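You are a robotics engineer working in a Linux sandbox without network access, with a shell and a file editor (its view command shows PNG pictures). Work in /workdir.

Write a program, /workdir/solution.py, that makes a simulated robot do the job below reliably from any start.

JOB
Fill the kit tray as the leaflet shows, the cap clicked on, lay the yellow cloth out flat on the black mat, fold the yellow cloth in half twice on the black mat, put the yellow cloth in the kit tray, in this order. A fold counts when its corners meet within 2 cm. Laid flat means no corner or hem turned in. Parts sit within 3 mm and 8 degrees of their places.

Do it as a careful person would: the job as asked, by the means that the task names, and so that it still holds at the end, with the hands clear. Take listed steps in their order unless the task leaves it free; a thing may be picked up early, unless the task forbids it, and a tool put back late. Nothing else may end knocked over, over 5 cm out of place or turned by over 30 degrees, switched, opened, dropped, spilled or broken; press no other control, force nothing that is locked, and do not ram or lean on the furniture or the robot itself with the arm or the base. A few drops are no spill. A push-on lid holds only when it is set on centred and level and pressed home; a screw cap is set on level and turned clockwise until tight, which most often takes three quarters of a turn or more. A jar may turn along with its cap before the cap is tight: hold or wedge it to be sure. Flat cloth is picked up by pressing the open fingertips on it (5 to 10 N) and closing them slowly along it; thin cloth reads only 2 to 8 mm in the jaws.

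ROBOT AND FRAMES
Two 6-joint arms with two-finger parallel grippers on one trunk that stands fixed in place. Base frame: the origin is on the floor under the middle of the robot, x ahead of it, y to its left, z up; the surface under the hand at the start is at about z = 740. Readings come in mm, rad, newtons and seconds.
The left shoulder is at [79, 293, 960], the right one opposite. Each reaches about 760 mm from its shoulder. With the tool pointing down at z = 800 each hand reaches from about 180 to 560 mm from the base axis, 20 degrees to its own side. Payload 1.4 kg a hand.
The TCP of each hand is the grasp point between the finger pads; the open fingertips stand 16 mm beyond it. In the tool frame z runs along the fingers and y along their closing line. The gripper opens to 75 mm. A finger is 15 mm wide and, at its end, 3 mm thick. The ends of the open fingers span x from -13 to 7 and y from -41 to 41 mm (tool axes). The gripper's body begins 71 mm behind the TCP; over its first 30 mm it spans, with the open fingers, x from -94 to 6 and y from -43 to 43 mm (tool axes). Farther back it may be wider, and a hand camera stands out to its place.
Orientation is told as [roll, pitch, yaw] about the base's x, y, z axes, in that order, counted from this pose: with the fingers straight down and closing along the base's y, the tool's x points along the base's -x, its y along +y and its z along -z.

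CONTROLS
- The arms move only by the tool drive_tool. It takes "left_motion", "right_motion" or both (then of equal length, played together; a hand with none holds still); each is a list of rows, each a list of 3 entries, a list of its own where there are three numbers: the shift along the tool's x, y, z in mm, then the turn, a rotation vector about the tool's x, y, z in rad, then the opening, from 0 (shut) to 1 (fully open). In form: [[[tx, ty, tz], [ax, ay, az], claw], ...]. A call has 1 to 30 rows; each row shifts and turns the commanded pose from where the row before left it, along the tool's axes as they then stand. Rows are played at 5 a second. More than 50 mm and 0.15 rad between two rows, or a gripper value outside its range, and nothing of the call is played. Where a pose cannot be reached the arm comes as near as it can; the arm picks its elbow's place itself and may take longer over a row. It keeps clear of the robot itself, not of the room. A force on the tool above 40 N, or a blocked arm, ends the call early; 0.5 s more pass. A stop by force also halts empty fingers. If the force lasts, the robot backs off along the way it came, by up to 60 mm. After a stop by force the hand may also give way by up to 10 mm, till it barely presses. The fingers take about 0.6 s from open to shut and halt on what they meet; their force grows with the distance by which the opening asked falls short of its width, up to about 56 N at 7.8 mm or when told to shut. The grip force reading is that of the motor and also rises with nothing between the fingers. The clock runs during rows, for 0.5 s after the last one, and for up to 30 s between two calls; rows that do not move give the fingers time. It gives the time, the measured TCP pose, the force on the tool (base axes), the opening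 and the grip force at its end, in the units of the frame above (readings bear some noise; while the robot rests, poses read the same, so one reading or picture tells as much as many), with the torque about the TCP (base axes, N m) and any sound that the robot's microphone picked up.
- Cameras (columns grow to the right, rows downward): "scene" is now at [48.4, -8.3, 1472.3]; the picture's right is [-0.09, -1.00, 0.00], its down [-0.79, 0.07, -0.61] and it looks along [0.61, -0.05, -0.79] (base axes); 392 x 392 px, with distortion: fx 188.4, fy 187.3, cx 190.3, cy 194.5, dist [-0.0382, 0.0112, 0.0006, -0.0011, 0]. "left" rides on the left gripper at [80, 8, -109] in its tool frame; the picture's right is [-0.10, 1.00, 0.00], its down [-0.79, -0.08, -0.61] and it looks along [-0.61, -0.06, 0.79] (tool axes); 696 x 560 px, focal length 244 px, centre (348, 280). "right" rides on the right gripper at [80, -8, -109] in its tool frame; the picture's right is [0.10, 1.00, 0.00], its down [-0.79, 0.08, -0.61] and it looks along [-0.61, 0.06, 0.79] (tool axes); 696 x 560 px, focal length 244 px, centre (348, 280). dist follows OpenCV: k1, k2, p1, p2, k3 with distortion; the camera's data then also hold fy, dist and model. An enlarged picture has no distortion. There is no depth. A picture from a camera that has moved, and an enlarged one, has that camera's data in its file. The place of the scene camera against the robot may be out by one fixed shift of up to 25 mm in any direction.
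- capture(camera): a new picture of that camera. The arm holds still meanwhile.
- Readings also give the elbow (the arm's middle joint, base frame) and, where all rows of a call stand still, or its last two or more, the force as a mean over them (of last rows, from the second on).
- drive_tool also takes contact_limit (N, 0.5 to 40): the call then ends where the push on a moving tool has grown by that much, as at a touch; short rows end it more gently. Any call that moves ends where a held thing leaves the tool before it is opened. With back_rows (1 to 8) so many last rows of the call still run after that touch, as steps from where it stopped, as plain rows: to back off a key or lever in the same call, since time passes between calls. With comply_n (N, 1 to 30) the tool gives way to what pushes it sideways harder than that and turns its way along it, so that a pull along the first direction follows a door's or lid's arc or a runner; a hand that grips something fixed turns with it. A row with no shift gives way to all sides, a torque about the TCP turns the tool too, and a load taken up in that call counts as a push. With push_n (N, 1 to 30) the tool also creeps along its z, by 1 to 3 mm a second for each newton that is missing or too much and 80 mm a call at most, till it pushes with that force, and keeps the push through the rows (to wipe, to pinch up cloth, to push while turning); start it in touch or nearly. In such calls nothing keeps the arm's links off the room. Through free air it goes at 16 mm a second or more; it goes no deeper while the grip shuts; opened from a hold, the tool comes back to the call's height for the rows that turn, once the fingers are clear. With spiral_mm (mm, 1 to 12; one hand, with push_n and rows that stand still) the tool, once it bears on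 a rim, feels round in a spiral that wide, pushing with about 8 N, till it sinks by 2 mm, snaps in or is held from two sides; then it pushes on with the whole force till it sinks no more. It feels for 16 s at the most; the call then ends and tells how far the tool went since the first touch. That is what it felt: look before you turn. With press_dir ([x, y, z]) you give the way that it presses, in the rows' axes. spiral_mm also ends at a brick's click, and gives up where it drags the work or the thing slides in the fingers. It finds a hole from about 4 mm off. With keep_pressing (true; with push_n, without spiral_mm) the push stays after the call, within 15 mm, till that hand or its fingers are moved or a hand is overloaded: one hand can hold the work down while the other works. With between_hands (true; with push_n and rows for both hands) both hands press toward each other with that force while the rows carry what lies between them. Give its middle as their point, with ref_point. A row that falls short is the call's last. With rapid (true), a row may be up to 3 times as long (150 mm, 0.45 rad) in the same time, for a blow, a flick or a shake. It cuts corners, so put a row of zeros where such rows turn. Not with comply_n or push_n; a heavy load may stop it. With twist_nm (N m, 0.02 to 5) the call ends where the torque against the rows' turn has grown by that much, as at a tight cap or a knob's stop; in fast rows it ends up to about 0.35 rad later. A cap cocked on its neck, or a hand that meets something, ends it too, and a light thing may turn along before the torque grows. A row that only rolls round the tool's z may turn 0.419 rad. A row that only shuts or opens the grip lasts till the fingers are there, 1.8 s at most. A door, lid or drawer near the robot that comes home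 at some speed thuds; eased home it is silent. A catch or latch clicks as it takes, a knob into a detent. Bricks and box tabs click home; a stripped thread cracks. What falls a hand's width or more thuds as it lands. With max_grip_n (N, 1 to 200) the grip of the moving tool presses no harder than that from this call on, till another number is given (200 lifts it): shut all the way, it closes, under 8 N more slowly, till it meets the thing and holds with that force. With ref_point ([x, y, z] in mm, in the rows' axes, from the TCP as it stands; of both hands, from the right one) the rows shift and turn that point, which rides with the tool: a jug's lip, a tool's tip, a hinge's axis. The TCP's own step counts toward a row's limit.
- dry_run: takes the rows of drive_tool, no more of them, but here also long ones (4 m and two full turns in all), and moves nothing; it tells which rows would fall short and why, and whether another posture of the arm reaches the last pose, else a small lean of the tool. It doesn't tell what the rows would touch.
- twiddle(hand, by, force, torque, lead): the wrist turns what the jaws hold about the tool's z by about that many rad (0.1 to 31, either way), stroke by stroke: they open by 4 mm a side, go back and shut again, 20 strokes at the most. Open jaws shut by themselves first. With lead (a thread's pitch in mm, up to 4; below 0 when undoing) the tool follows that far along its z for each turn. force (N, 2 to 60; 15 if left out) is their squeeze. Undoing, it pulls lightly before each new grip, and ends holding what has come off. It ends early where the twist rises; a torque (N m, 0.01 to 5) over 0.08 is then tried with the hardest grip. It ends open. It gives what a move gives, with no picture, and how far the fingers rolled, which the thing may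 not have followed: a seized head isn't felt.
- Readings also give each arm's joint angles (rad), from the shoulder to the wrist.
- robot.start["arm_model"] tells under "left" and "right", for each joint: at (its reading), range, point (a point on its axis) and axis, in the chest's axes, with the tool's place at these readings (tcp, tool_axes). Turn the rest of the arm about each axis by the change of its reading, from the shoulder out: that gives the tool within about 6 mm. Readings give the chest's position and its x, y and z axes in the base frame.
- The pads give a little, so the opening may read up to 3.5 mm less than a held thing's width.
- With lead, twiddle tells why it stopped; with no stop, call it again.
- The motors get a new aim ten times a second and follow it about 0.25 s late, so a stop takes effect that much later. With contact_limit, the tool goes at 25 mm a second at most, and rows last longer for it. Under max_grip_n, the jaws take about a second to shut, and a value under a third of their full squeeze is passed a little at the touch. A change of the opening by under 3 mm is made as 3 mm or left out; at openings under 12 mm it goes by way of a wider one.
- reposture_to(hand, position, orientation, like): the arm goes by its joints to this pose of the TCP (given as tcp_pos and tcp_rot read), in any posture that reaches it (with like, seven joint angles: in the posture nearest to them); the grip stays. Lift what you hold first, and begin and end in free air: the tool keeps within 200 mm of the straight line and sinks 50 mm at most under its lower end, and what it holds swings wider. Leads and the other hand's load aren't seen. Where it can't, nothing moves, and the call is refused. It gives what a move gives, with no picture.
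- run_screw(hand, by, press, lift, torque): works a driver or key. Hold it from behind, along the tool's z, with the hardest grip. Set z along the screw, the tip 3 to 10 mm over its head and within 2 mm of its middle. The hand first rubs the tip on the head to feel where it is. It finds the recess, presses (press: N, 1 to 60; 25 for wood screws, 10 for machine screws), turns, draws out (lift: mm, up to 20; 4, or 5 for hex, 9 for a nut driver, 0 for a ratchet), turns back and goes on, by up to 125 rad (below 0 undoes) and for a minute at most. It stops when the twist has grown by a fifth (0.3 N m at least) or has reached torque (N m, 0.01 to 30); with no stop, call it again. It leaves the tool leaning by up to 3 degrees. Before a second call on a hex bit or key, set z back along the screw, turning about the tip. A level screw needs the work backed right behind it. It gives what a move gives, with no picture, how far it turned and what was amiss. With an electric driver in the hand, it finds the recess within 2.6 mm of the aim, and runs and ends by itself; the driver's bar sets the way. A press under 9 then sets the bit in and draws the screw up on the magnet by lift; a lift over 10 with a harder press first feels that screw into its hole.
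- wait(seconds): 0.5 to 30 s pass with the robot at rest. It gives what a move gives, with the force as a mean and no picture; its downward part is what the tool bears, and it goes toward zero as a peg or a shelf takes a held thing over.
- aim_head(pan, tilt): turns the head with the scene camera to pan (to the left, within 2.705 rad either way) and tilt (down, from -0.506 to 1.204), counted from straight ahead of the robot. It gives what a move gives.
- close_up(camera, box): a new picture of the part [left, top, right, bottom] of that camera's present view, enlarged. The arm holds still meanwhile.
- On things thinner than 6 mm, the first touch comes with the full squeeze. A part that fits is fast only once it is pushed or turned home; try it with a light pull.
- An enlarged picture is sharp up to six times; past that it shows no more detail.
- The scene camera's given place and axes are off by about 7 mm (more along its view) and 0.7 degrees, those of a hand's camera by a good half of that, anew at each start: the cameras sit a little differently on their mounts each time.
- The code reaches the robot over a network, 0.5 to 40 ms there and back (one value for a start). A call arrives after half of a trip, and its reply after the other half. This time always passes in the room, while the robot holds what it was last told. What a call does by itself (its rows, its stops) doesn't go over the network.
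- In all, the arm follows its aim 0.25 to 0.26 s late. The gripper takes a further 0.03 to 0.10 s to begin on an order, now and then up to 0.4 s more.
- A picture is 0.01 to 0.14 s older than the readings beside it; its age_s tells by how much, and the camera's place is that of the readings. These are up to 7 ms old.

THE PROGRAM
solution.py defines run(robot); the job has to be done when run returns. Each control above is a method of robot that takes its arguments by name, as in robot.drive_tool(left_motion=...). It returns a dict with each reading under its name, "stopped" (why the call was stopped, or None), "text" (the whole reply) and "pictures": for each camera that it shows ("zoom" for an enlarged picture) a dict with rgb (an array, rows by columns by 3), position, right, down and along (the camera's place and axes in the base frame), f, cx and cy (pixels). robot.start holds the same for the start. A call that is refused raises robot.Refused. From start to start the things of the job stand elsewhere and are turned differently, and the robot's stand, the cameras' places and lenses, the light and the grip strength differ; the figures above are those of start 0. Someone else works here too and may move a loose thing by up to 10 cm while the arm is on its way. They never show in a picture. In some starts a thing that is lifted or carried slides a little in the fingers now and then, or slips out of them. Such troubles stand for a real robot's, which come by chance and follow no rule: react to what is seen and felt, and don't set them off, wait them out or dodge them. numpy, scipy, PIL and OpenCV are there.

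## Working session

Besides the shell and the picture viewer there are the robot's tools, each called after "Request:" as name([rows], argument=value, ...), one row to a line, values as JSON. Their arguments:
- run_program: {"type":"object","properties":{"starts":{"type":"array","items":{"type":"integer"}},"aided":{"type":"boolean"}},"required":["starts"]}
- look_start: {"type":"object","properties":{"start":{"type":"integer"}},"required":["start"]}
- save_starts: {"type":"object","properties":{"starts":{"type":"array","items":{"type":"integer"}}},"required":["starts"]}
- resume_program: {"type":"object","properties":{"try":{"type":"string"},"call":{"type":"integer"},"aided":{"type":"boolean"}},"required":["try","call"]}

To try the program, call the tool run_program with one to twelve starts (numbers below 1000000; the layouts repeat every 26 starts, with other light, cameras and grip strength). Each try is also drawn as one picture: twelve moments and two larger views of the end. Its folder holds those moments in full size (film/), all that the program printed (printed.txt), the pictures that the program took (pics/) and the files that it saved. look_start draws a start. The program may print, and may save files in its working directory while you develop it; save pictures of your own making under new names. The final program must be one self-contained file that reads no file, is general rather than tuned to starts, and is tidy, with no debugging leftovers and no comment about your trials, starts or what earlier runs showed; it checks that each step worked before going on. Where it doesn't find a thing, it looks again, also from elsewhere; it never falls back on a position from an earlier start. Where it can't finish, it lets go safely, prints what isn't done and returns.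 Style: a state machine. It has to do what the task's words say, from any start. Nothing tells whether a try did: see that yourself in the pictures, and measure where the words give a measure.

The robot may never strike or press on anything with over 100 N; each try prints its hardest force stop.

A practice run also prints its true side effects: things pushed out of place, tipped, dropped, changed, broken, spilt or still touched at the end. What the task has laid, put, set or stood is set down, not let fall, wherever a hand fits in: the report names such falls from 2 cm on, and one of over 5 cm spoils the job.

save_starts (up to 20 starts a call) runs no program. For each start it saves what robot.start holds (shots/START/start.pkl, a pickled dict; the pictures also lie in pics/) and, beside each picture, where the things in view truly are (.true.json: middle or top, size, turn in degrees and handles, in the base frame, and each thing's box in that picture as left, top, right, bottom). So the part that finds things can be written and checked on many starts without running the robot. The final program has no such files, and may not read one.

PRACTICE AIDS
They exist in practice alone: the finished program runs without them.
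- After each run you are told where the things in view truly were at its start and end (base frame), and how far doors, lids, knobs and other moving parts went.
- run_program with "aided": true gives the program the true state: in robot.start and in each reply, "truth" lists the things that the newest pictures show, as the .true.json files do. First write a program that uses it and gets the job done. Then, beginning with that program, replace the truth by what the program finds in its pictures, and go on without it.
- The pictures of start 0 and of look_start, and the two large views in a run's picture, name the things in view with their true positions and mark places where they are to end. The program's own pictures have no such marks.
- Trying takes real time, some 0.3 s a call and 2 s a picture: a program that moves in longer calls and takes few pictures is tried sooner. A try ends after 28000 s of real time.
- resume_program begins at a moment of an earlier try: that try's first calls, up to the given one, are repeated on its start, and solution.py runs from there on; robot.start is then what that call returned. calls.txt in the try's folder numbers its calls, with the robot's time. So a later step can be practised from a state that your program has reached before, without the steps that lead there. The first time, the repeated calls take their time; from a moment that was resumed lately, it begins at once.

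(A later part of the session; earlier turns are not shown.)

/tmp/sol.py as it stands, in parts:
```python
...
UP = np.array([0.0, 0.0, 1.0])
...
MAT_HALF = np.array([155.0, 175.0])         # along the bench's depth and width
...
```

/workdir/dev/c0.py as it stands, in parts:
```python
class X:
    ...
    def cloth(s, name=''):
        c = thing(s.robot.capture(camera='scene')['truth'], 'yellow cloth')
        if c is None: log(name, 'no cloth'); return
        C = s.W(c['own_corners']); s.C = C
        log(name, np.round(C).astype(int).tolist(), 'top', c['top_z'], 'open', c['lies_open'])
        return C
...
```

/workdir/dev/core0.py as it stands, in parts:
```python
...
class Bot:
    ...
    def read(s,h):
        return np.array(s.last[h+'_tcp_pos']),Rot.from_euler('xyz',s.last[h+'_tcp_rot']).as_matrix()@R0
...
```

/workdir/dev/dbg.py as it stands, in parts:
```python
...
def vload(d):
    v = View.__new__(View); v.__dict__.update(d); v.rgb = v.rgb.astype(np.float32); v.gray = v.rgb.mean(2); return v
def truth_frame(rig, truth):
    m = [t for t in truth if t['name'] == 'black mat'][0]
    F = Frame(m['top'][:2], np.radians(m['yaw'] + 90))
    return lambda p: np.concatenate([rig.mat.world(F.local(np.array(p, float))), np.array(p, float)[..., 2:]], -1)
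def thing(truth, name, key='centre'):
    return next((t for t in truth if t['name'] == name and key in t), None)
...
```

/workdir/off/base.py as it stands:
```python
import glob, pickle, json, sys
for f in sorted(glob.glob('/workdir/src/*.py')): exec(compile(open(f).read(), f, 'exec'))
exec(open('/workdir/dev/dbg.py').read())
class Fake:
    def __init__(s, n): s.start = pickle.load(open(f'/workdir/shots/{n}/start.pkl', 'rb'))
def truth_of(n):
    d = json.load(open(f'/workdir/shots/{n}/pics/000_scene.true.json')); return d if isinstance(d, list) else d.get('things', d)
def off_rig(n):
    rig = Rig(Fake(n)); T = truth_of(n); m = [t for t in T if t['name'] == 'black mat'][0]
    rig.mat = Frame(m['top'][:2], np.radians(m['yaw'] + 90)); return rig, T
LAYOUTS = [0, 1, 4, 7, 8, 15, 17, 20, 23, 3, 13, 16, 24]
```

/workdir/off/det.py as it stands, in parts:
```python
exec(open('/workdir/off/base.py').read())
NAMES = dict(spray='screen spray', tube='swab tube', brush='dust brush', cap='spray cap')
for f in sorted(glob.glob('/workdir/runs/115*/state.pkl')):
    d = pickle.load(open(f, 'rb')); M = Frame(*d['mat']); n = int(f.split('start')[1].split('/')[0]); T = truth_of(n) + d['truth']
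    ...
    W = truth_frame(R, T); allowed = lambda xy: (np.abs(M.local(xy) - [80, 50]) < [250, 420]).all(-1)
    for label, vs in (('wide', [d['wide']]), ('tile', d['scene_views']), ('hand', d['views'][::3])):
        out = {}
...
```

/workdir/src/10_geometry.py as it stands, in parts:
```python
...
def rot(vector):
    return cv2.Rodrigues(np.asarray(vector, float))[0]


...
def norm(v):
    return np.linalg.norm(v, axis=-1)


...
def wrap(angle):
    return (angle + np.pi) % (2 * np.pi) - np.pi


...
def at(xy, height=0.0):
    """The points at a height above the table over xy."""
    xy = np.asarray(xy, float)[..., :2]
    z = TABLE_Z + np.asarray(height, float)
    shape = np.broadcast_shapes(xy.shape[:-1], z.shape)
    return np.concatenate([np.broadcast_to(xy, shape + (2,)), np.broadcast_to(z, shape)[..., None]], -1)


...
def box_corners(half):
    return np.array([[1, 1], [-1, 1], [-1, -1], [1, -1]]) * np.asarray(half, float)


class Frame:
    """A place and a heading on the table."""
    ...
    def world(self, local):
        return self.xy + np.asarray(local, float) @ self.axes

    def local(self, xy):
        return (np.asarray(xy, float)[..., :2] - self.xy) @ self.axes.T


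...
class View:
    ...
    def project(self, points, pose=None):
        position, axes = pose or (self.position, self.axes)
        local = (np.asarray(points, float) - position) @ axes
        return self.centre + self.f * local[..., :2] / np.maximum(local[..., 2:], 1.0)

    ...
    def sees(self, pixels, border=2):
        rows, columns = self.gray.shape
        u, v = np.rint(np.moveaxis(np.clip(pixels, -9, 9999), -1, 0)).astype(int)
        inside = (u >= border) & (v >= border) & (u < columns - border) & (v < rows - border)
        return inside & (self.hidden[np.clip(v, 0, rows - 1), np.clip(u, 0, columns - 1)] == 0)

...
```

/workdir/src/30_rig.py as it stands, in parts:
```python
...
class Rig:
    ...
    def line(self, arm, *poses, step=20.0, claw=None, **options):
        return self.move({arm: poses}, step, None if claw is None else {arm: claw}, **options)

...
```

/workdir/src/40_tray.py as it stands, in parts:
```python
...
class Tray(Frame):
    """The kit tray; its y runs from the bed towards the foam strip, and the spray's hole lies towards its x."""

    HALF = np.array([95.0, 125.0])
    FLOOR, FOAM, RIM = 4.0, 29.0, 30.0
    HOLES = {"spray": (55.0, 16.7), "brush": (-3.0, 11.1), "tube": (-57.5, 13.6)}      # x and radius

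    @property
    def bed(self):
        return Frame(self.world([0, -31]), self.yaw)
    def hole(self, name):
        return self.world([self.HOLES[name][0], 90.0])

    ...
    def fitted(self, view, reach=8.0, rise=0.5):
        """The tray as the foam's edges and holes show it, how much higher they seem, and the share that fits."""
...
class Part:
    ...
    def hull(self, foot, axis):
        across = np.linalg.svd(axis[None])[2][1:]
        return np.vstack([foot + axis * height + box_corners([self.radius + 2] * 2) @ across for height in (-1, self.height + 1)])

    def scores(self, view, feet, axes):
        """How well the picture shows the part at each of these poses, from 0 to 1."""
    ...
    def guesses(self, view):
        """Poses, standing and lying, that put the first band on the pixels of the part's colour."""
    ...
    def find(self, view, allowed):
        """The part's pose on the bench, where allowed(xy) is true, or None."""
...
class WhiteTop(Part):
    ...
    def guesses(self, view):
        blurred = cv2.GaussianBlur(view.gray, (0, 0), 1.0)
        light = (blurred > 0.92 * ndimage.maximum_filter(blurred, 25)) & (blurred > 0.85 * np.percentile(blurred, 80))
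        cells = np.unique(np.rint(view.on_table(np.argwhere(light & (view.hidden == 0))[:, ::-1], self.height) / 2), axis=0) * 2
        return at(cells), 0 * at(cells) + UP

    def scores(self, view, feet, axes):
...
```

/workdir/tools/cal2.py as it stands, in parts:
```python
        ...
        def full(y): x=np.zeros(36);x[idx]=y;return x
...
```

View /workdir/view/a.png

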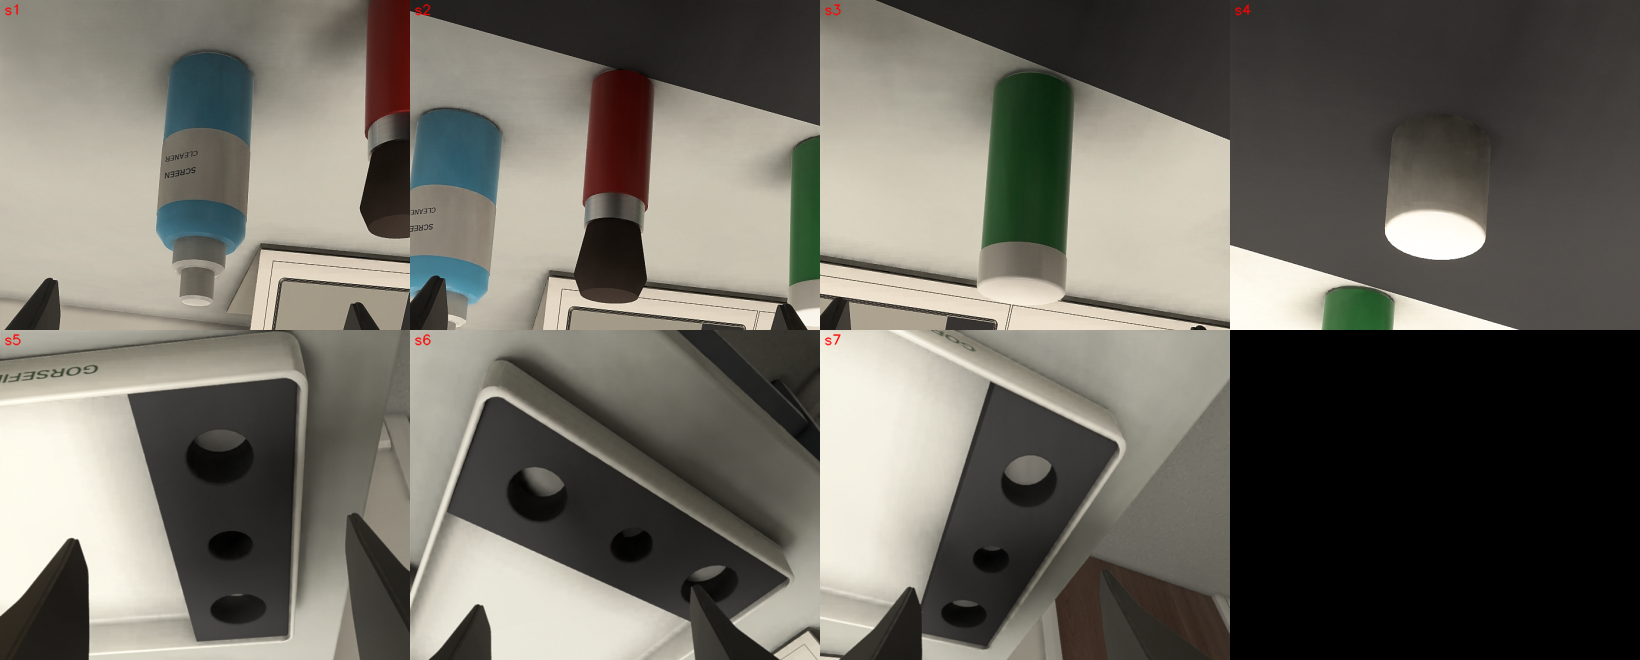

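View /workdir/view/b.png

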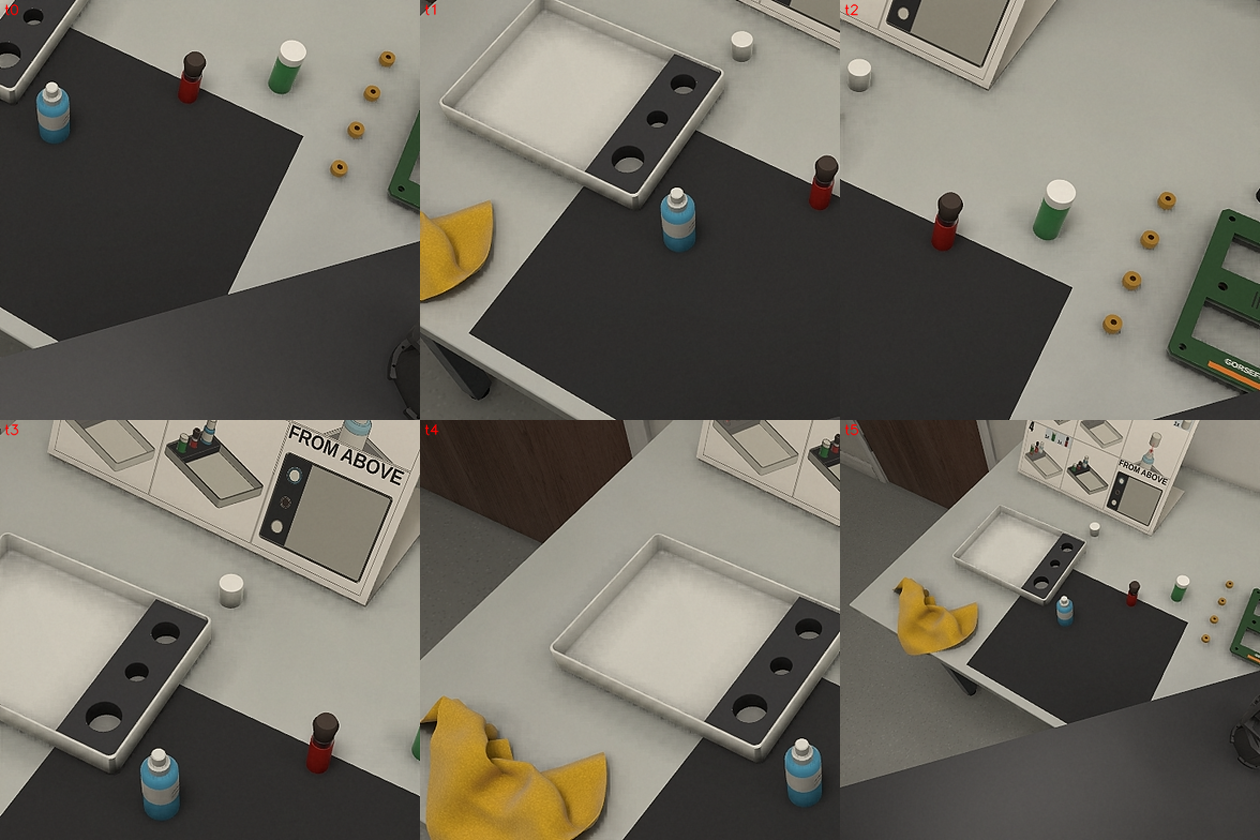

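```bash
cd /workdir; cat > off/det2.py <<'E'
exec(open('/workdir/off/base.py').read())
NAMES = dict(spray='screen spray', tube='swab tube', brush='dust brush', cap='spray cap')
for f in sorted(glob.glob('/workdir/runs/115*/state.pkl')):
    d = pickle.load(open(f, 'rb')); M = Frame(*d['mat']); n = int(f.split('start')[1].split('/')[0]); T = truth_of(n) + d['truth']
    class R: mat = M
    W = truth_frame(R, T)
    for P in (SPRAY, TUBE, BRUSH, CAP):
        tp = at(W(thing(T, NAMES[P.name])['centre'])); out = []
        for v in map(vload, d['scene_views'] + [d['wide']]):
            if not v.sees(v.project(P.hull(tp, UP))).all(): continue
            feet, axes = P.guesses(v); s = P.scores(v, feet, axes); near = (norm(feet - tp) < 8) & (axes[:, 2] > .5)
            pose, share = P.fit(v, lambda x: (tp + x[:3], UP), [6, 6, .5], 5)
            out.append(f'{P.scores(v, tp[None], UP[None])[0]:.2f}/{s[near].max() if near.any() else -1:.2f}/{s[~near & (norm(feet-tp)>25)].max() if (~near & (norm(feet-tp)>25)).any() else -1:.2f} sh{share:.2f} {(pose[0]-tp)[:2].round(1)}')
        print(n, P.name, ' | '.join(out))
for name, p, v in pickle.load(open('/workdir/runs/117_start14/close.pkl', 'rb')):
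    v = vload(v)
    if name == 'tray':
        T = Tray(p[0], p[1]); t, dz, sh = T.fitted(v); print(name, t.xy - T.xy, np.degrees(t.yaw - T.yaw), dz, sh, t.hole('spray')); t, dz, sh = T.fitted(v, 8, 5); print('   free z', t.hole('spray'), dz, sh)
    else:
        P = [P for P in (SPRAY, TUBE, BRUSH, CAP) if NAMES[P.name] == name][0]; pose = P.find(v, lambda xy: norm(xy - p) < 150); print(name, pose and (pose[0] - at(p), pose[1]))
        pose, sh = P.fit(v, lambda x: (at(p) + x[:3], rot(np.r_[x[3:], 0]) @ UP), [6, 6, 6, .1, .1], 5); print('   free', pose[0] - at(p), pose[1], sh)
E
python3 off/det2.py
```

```text
14 spray 0.95/0.70/0.89 sh0.82 [ 1.9 -1. ] | 0.87/0.37/0.77 sh0.79 [ 1.3 -1.1]
14 tube 0.78/0.77/0.66 sh0.45 [ 2.  -0.2] | 0.79/0.79/0.63 sh0.44 [ 2.1 -0.2] | 0.81/0.83/0.65 sh0.64 [2.1 0. ] | 0.55/0.67/0.51 sh0.63 [ 3.4 -0.5]
14 brush 0.84/0.88/0.70 sh0.55 [1.  0.2] | 0.86/0.89/0.72 sh0.55 [ 1.1 -0.1] | 0.86/0.91/0.73 sh0.58 [ 1.3 -0.3] | 0.62/0.64/0.51 sh0.50 [1.5 0.2]
14 cap 1.20/1.20/0.51 sh0.56 [-0.2  0.2] | 1.20/1.20/1.20 sh0.53 [-0.3  0.2] | 1.20/1.20/1.20 sh0.56 [-0.2  0.2] | 1.20/1.20/1.20 sh0.53 [-0.2  0.1] | 1.20/1.20/1.20 sh0.69 [-0.2  0.1]
17 spray 0.92/0.90/0.94 sh0.87 [2.5 1.9] | 0.80/0.58/0.87 sh0.88 [2.4 1.6]
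17 tube 0.60/0.63/0.40 sh0.63 [ 0.1 -0.8] | 0.53/0.58/0.45 sh0.64 [ 0.2 -0.7] | 0.52/0.55/0.40 sh0.68 [ 0.6 -0.9]
17 brush 0.63/0.75/0.59 sh0.83 [1.8 0.3] | 0.63/0.73/0.54 sh0.81 [1.8 0.2] | 0.55/0.57/0.44 sh0.73 [2.2 0.5]
17 cap 1.20/1.20/1.12 sh0.92 [-0.6  0.5] | 1.17/1.20/1.02 sh0.86 [-0.6  0.4] | 1.17/1.15/1.04 sh0.89 [-0.5  0.4]
20 spray 0.98/1.00/0.96 sh0.79 [ 2.6 -0.8] | 0.90/0.88/0.89 sh0.87 [ 1.9 -0.8]
20 tube 0.94/0.93/0.75 sh0.72 [ 0.6 -0.1] | 0.97/0.96/0.75 sh0.72 [ 0.6 -0.1] | 0.78/0.79/0.70 sh0.76 [ 0.5 -0.3]
20 brush 0.92/0.99/0.69 sh0.84 [ 0.6 -0.2] | 0.77/0.91/0.65 sh0.88 [ 1.3 -0.7]
20 cap 1.20/1.20/1.00 sh0.75 [-0.9  0.2] | 1.20/1.20/0.57 sh0.61 [-0.8  0.4] | 1.20/1.20/0.96 sh0.81 [-1.2  0.3]
25 spray 1.00/-1.00/0.66 sh0.76 [0.3 0.1] | 1.00/-0.06/0.67 sh0.76 [0.3 0. ] | 1.00/-0.05/0.67 sh0.76 [0.3 0.1] | 1.00/-0.07/0.67 sh0.78 [0.3 0.2] | 0.96/-1.00/0.63 sh0.65 [0.2 0.1]
25 tube 0.84/0.82/0.56 sh0.68 [ 0.8 -0.7] | 0.81/0.74/0.52 sh0.68 [ 0.8 -0.6] | 0.65/0.66/0.50 sh0.76 [ 0.7 -0.8]
25 brush 0.93/0.98/0.67 sh0.80 [ 0.6 -0.7] | 0.91/0.98/0.67 sh0.86 [ 0.6 -0.6] | 0.89/0.99/0.67 sh0.86 [ 0.5 -0.7] | 0.75/0.87/0.67 sh0.81 [ 1.2 -1.2]
25 cap 1.20/1.20/0.51 sh1.00 [-1.   0.5] | 1.20/1.20/1.20 sh1.00 [-1.   0.6] | 1.20/1.20/0.54 sh1.00 [-1.   0.6] | 1.20/1.20/1.20 sh1.00 [-0.8  0.5]
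3 spray 0.99/-0.07/0.65 sh0.76 [ 0.5 -0.8] | 0.99/-0.09/0.65 sh0.76 [ 0.6 -0.7] | 1.00/-0.05/0.68 sh0.76 [ 0.5 -0.8] | 0.92/-1.00/0.60 sh0.65 [ 0.4 -0.8]
3 tube 0.86/0.86/0.59 sh0.68 [ 0.4 -0.4] | 0.85/0.90/0.59 sh0.68 [ 0.4 -0.5] | 0.74/0.75/0.55 sh0.74 [ 0.  -0.2]
3 brush 0.74/0.74/0.52 sh0.86 [ 0.6 -0.5] | 0.77/0.78/0.53 sh0.86 [ 0.7 -0.4] | 0.63/0.63/0.47 sh0.70 [ 1.1 -1.2]
3 cap 1.20/1.20/1.20 sh1.00 [-1.1  0.5] | 1.20/1.20/1.20 sh1.00 [-1.2  0.5] | 1.20/1.20/0.54 sh1.00 [-1.2  0.5] | 1.20/1.20/1.20 sh1.00 [-1.3  0.5]
screen spray (array([ 4.56,  1.89, -0.1 ]), array([0., 0., 1.]))
   free [3.69 1.76 0.94] [-0.02 -0.01  1.  ] 0.8235294117647058
dust brush (array([ 4.55,  3.44, -0.35]), array([0., 0., 1.]))
   free [12.06  5.61 -5.83] [0.04 0.01 1.  ] 0.78125
swab tube (array([ 5.1 ,  3.98, -0.4 ]), array([0., 0., 1.]))
   free [ 6.42  4.57 -1.03] [-0.02 -0.01  1.  ] 0.9102564102564102
spray cap (array([-0.13,  1.78,  0.23]), array([0., 0., 1.]))
   free [-4.29 -0.28  3.28] [-0.02 -0.01  1.  ] 1.0
tray [-0.82  2.83] -0.1289226785238436 0.055596997664408294 0.8405797101449275 [597.39 300.71]
   free z [597.38 300.71] 0.06483225558888282 0.8405797101449275
tray [-1.51  4.55] -0.044162328722464464 0.8911523967840319 0.7333333333333333 [596.56 302.51]
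   free z [596.54 302.72] 1.199261347539797 0.75
tray [-0.28  2.76] -0.012016414204340563 0.5608847014437267 0.7333333333333333 [597.74 300.75]
   free z [597.59 300.53] 0.9283072570357546 0.7313432835820896
```

```bash
cd /workdir; cat > off/plotl.py <<'E'
exec(open('/workdir/off/base.py').read())
ims = []
for n in map(int, sys.argv[1:]):
    rig, T = off_rig(n); im = np.full((440, 520, 3), 255, np.uint8); P = lambda p: np.rint(np.stack([260 - np.array(p)[..., 1] / 3, 400 - np.array(p)[..., 0] / 3], -1)).astype(np.int32)
    cv2.polylines(im, [P(rig.mat.world(box_corners(MAT_HALF)))], True, (0, 0, 0))
    cv2.line(im, *map(tuple, P(rig.mat.world([[-170, -700], [-170, 500]]))), (150, 150, 150)); cv2.line(im, *map(tuple, P(rig.mat.world([[500, 500], [-170, 500]]))), (150, 150, 150))
    for a in rig.arms: cv2.circle(im, tuple(P(a.base)), 4, (0, 0, 0), -1); cv2.circle(im, tuple(P(a.base)), 665 // 3, (200, 200, 200))
    for t in T:
        c = t.get('centre', t.get('top'))
        if t['name'] == 'kit tray' and 'top' in t:
            tr = Tray(t['top'][:2], np.radians(t['yaw'] + 90)); tr = Tray(tr.world([0, 31]), tr.yaw); cv2.polylines(im, [P(tr.world(box_corners(Tray.HALF)))], True, (100, 100, 100))
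            for k, col in (('spray', (255, 100, 0)), ('brush', (0, 0, 255)), ('tube', (0, 150, 0))): cv2.circle(im, tuple(P(tr.hole(k))), 5, col)
            print(n, 'holes from bases', [[int(norm(tr.hole(k) - a.base)) for k in Tray.HOLES] for a in rig.arms], 'mat-local', rig.mat.local(tr.xy).round(), round(np.degrees(wrap(tr.yaw - rig.mat.yaw))))
        elif t['name'] == 'yellow cloth': cv2.polylines(im, [P(Frame(c[:2], np.radians(t['yaw'])).world(box_corners(np.array(t['size'][:2]) / 2)))], True, (0, 200, 230), 2)
        elif t['name'] in ('screen spray', 'dust brush', 'swab tube', 'spray cap'): cv2.circle(im, tuple(P(c)), 5, {'screen spray': (255, 100, 0), 'dust brush': (0, 0, 255), 'swab tube': (0, 150, 0), 'spray cap': (120, 120, 120)}[t['name']], -1)
        elif t['name'] not in ('black mat', 'kit tray') and 'size' in t and len(t['size']) > 1: cv2.polylines(im, [P(Frame(c[:2], np.radians(t.get('yaw', 0))).world(box_corners(np.array(t['size'][:2]) / 2)))], True, (200, 0, 200))
    cv2.putText(im, str(n), (5, 20), 0, .7, (0, 0, 0)); ims.append(im[60:])if 0 else ims.append(im)
while len(ims) % 4: ims.append(ims[0] * 0)
cv2.imwrite('/workdir/view/a.png', np.vstack([np.hstack([i[:, 60:460] for i in ims[k:k + 4]]) for k in range(0, len(ims), 4)]))
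E
python3 off/plotl.py 3 5 6 13 16 18 24 19 25 20 23 8; python3 -c "
import json
d=json.load(open('/workdir/shots/3/pics/000_scene.true.json')); d=d if isinstance(d,list) else d['things']
for t in d: print({k:v for k,v in t.items() if k in('name','centre','top','size','yaw')})"; ls start0/pics; ls view | head -50
```

```text
{'name': 'screen spray', 'centre': [361.0, -264.0, 784.0], 'size': [32.0, 32.0, 87.0], 'yaw': 113.0}
{'name': 'dust brush', 'centre': [406.0, -421.0, 776.0], 'size': [23.0, 23.0, 72.0], 'yaw': 57.0}
{'name': 'swab tube', 'centre': [492.0, -264.0, 773.0], 'size': [27.0, 27.0, 66.0], 'yaw': 162.0}
{'name': 'spray cap', 'centre': [584.0, -208.0, 753.0], 'size': [25.0, 25.0, 26.0], 'yaw': -31.0}
{'name': 'yellow cloth', 'centre': [455.0, 75.0, 757.0]}
{'name': 'black mat', 'top': [344.0, -182.0, 740.0], 'size': [350.0, 310.0], 'yaw': -135.0}
{'name': 'kit tray', 'top': [636.0, -64.0, 744.0], 'size': [178.0, 180.0], 'yaw': -135.0}
{'name': 'thumb nut', 'centre': [283.0, -431.0, 745.0], 'size': [16.0, 16.0, 11.0], 'yaw': -135.0}
{'name': 'thumb nut', 'centre': [320.0, -468.0, 745.0], 'size': [16.0, 16.0, 11.0], 'yaw': -135.0}
{'name': 'thumb nut', 'centre': [356.0, -505.0, 745.0], 'size': [16.0, 16.0, 11.0], 'yaw': -135.0}
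{'name': 'thumb nut', 'centre': [393.0, -542.0, 745.0], 'size': [16.0, 16.0, 11.0], 'yaw': -135.0}
{'name': 'face plate', 'centre': [258.0, -569.0, 755.0], 'size': [131.0, 175.0, 7.0], 'yaw': -135.0}
{'name': 'panel rest', 'centre': [258.0, -569.0, 746.0], 'size': [124.0, 130.0, 12.0], 'yaw': -135.0}
{'name': 'kit tray', 'centre': [658.0, -43.0, 755.0], 'size': [250.0, 190.0, 30.0], 'yaw': -135.0}
000_left.json
000_left.png
000_right.json
000_right.png
000_scene.json
000_scene.png
a.png
b.png
left.png
right.png
scenes0.png
scenes1.png
t0.png
t1.png
t14_0.png
t14_1.png
t14_2.png
t14_3.png
t17.png
t2.png
t20.png
t25_0.png
t25_1.png
t25_2.png
t25_3.png
t3.png
t4.png
t5.pngTraceback (most recent call last):
  File "/workdir/off/plotl.py", line 14, in <module>
    elif t['name'] == 'yellow cloth': cv2.polylines(im, [P(Frame(c[:2], np.radians(t['yaw'])).world(box_corners(np.array(t['size'][:2]) / 2)))], True, (0, 200, 230), 2)
                                                                                   ~^^^^^^^
KeyError: 'yaw'
```

View /workdir/view/a.png

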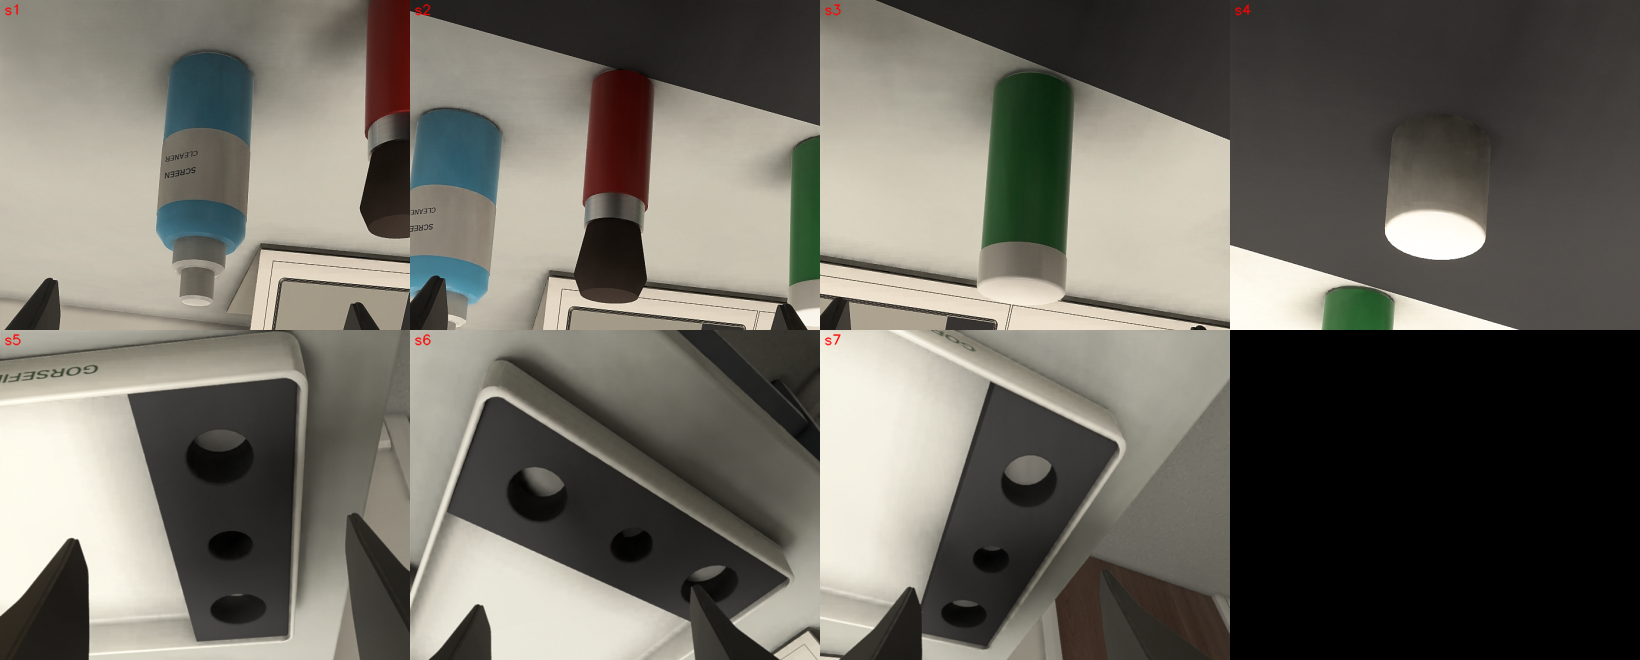

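```bash
cd /workdir; sed -i "s|elif t\['name'\] == 'yellow cloth': .*|elif t['name'] == 'yellow cloth': cv2.polylines(im, [P(np.array(t['own_corners'])[:, :2])], True, (0, 200, 230), 2); cv2.circle(im, tuple(P(c)), 28, (0, 200, 230))|" off/plotl.py; python3 off/plotl.py 3 5 6 13 16 18 24 19 25 20 23 8
```

```text
3 holes from bases [[768, 714, 664], [755, 734, 718]] mat-local [123. 321.] 0
5 holes from bases [[769, 715, 665], [755, 734, 718]] mat-local [123. 321.] 0
6 holes from bases [[769, 715, 664], [755, 734, 718]] mat-local [123. 321.] 0
13 holes from bases [[742, 690, 643], [784, 767, 756]] mat-local [124. 320.] 0
16 holes from bases [[721, 668, 618], [736, 719, 706]] mat-local [123. 319.] 0
18 holes from bases [[742, 690, 643], [784, 767, 756]] mat-local [124. 320.] 0
24 holes from bases [[787, 735, 686], [801, 781, 766]] mat-local [123. 319.] 0
19 holes from bases [[571, 628, 682], [498, 530, 564]] mat-local [109. 243.] -166
25 holes from bases [[566, 623, 678], [497, 517, 541]] mat-local [126. 234.] -179
20 holes from bases [[590, 532, 478], [859, 820, 786]] mat-local [123. 320.] 0
23 holes from bases [[594, 537, 483], [789, 747, 709]] mat-local [123. 320.] 0
8 holes from bases [[554, 497, 445], [719, 676, 639]] mat-local [123. 320.] 0
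```

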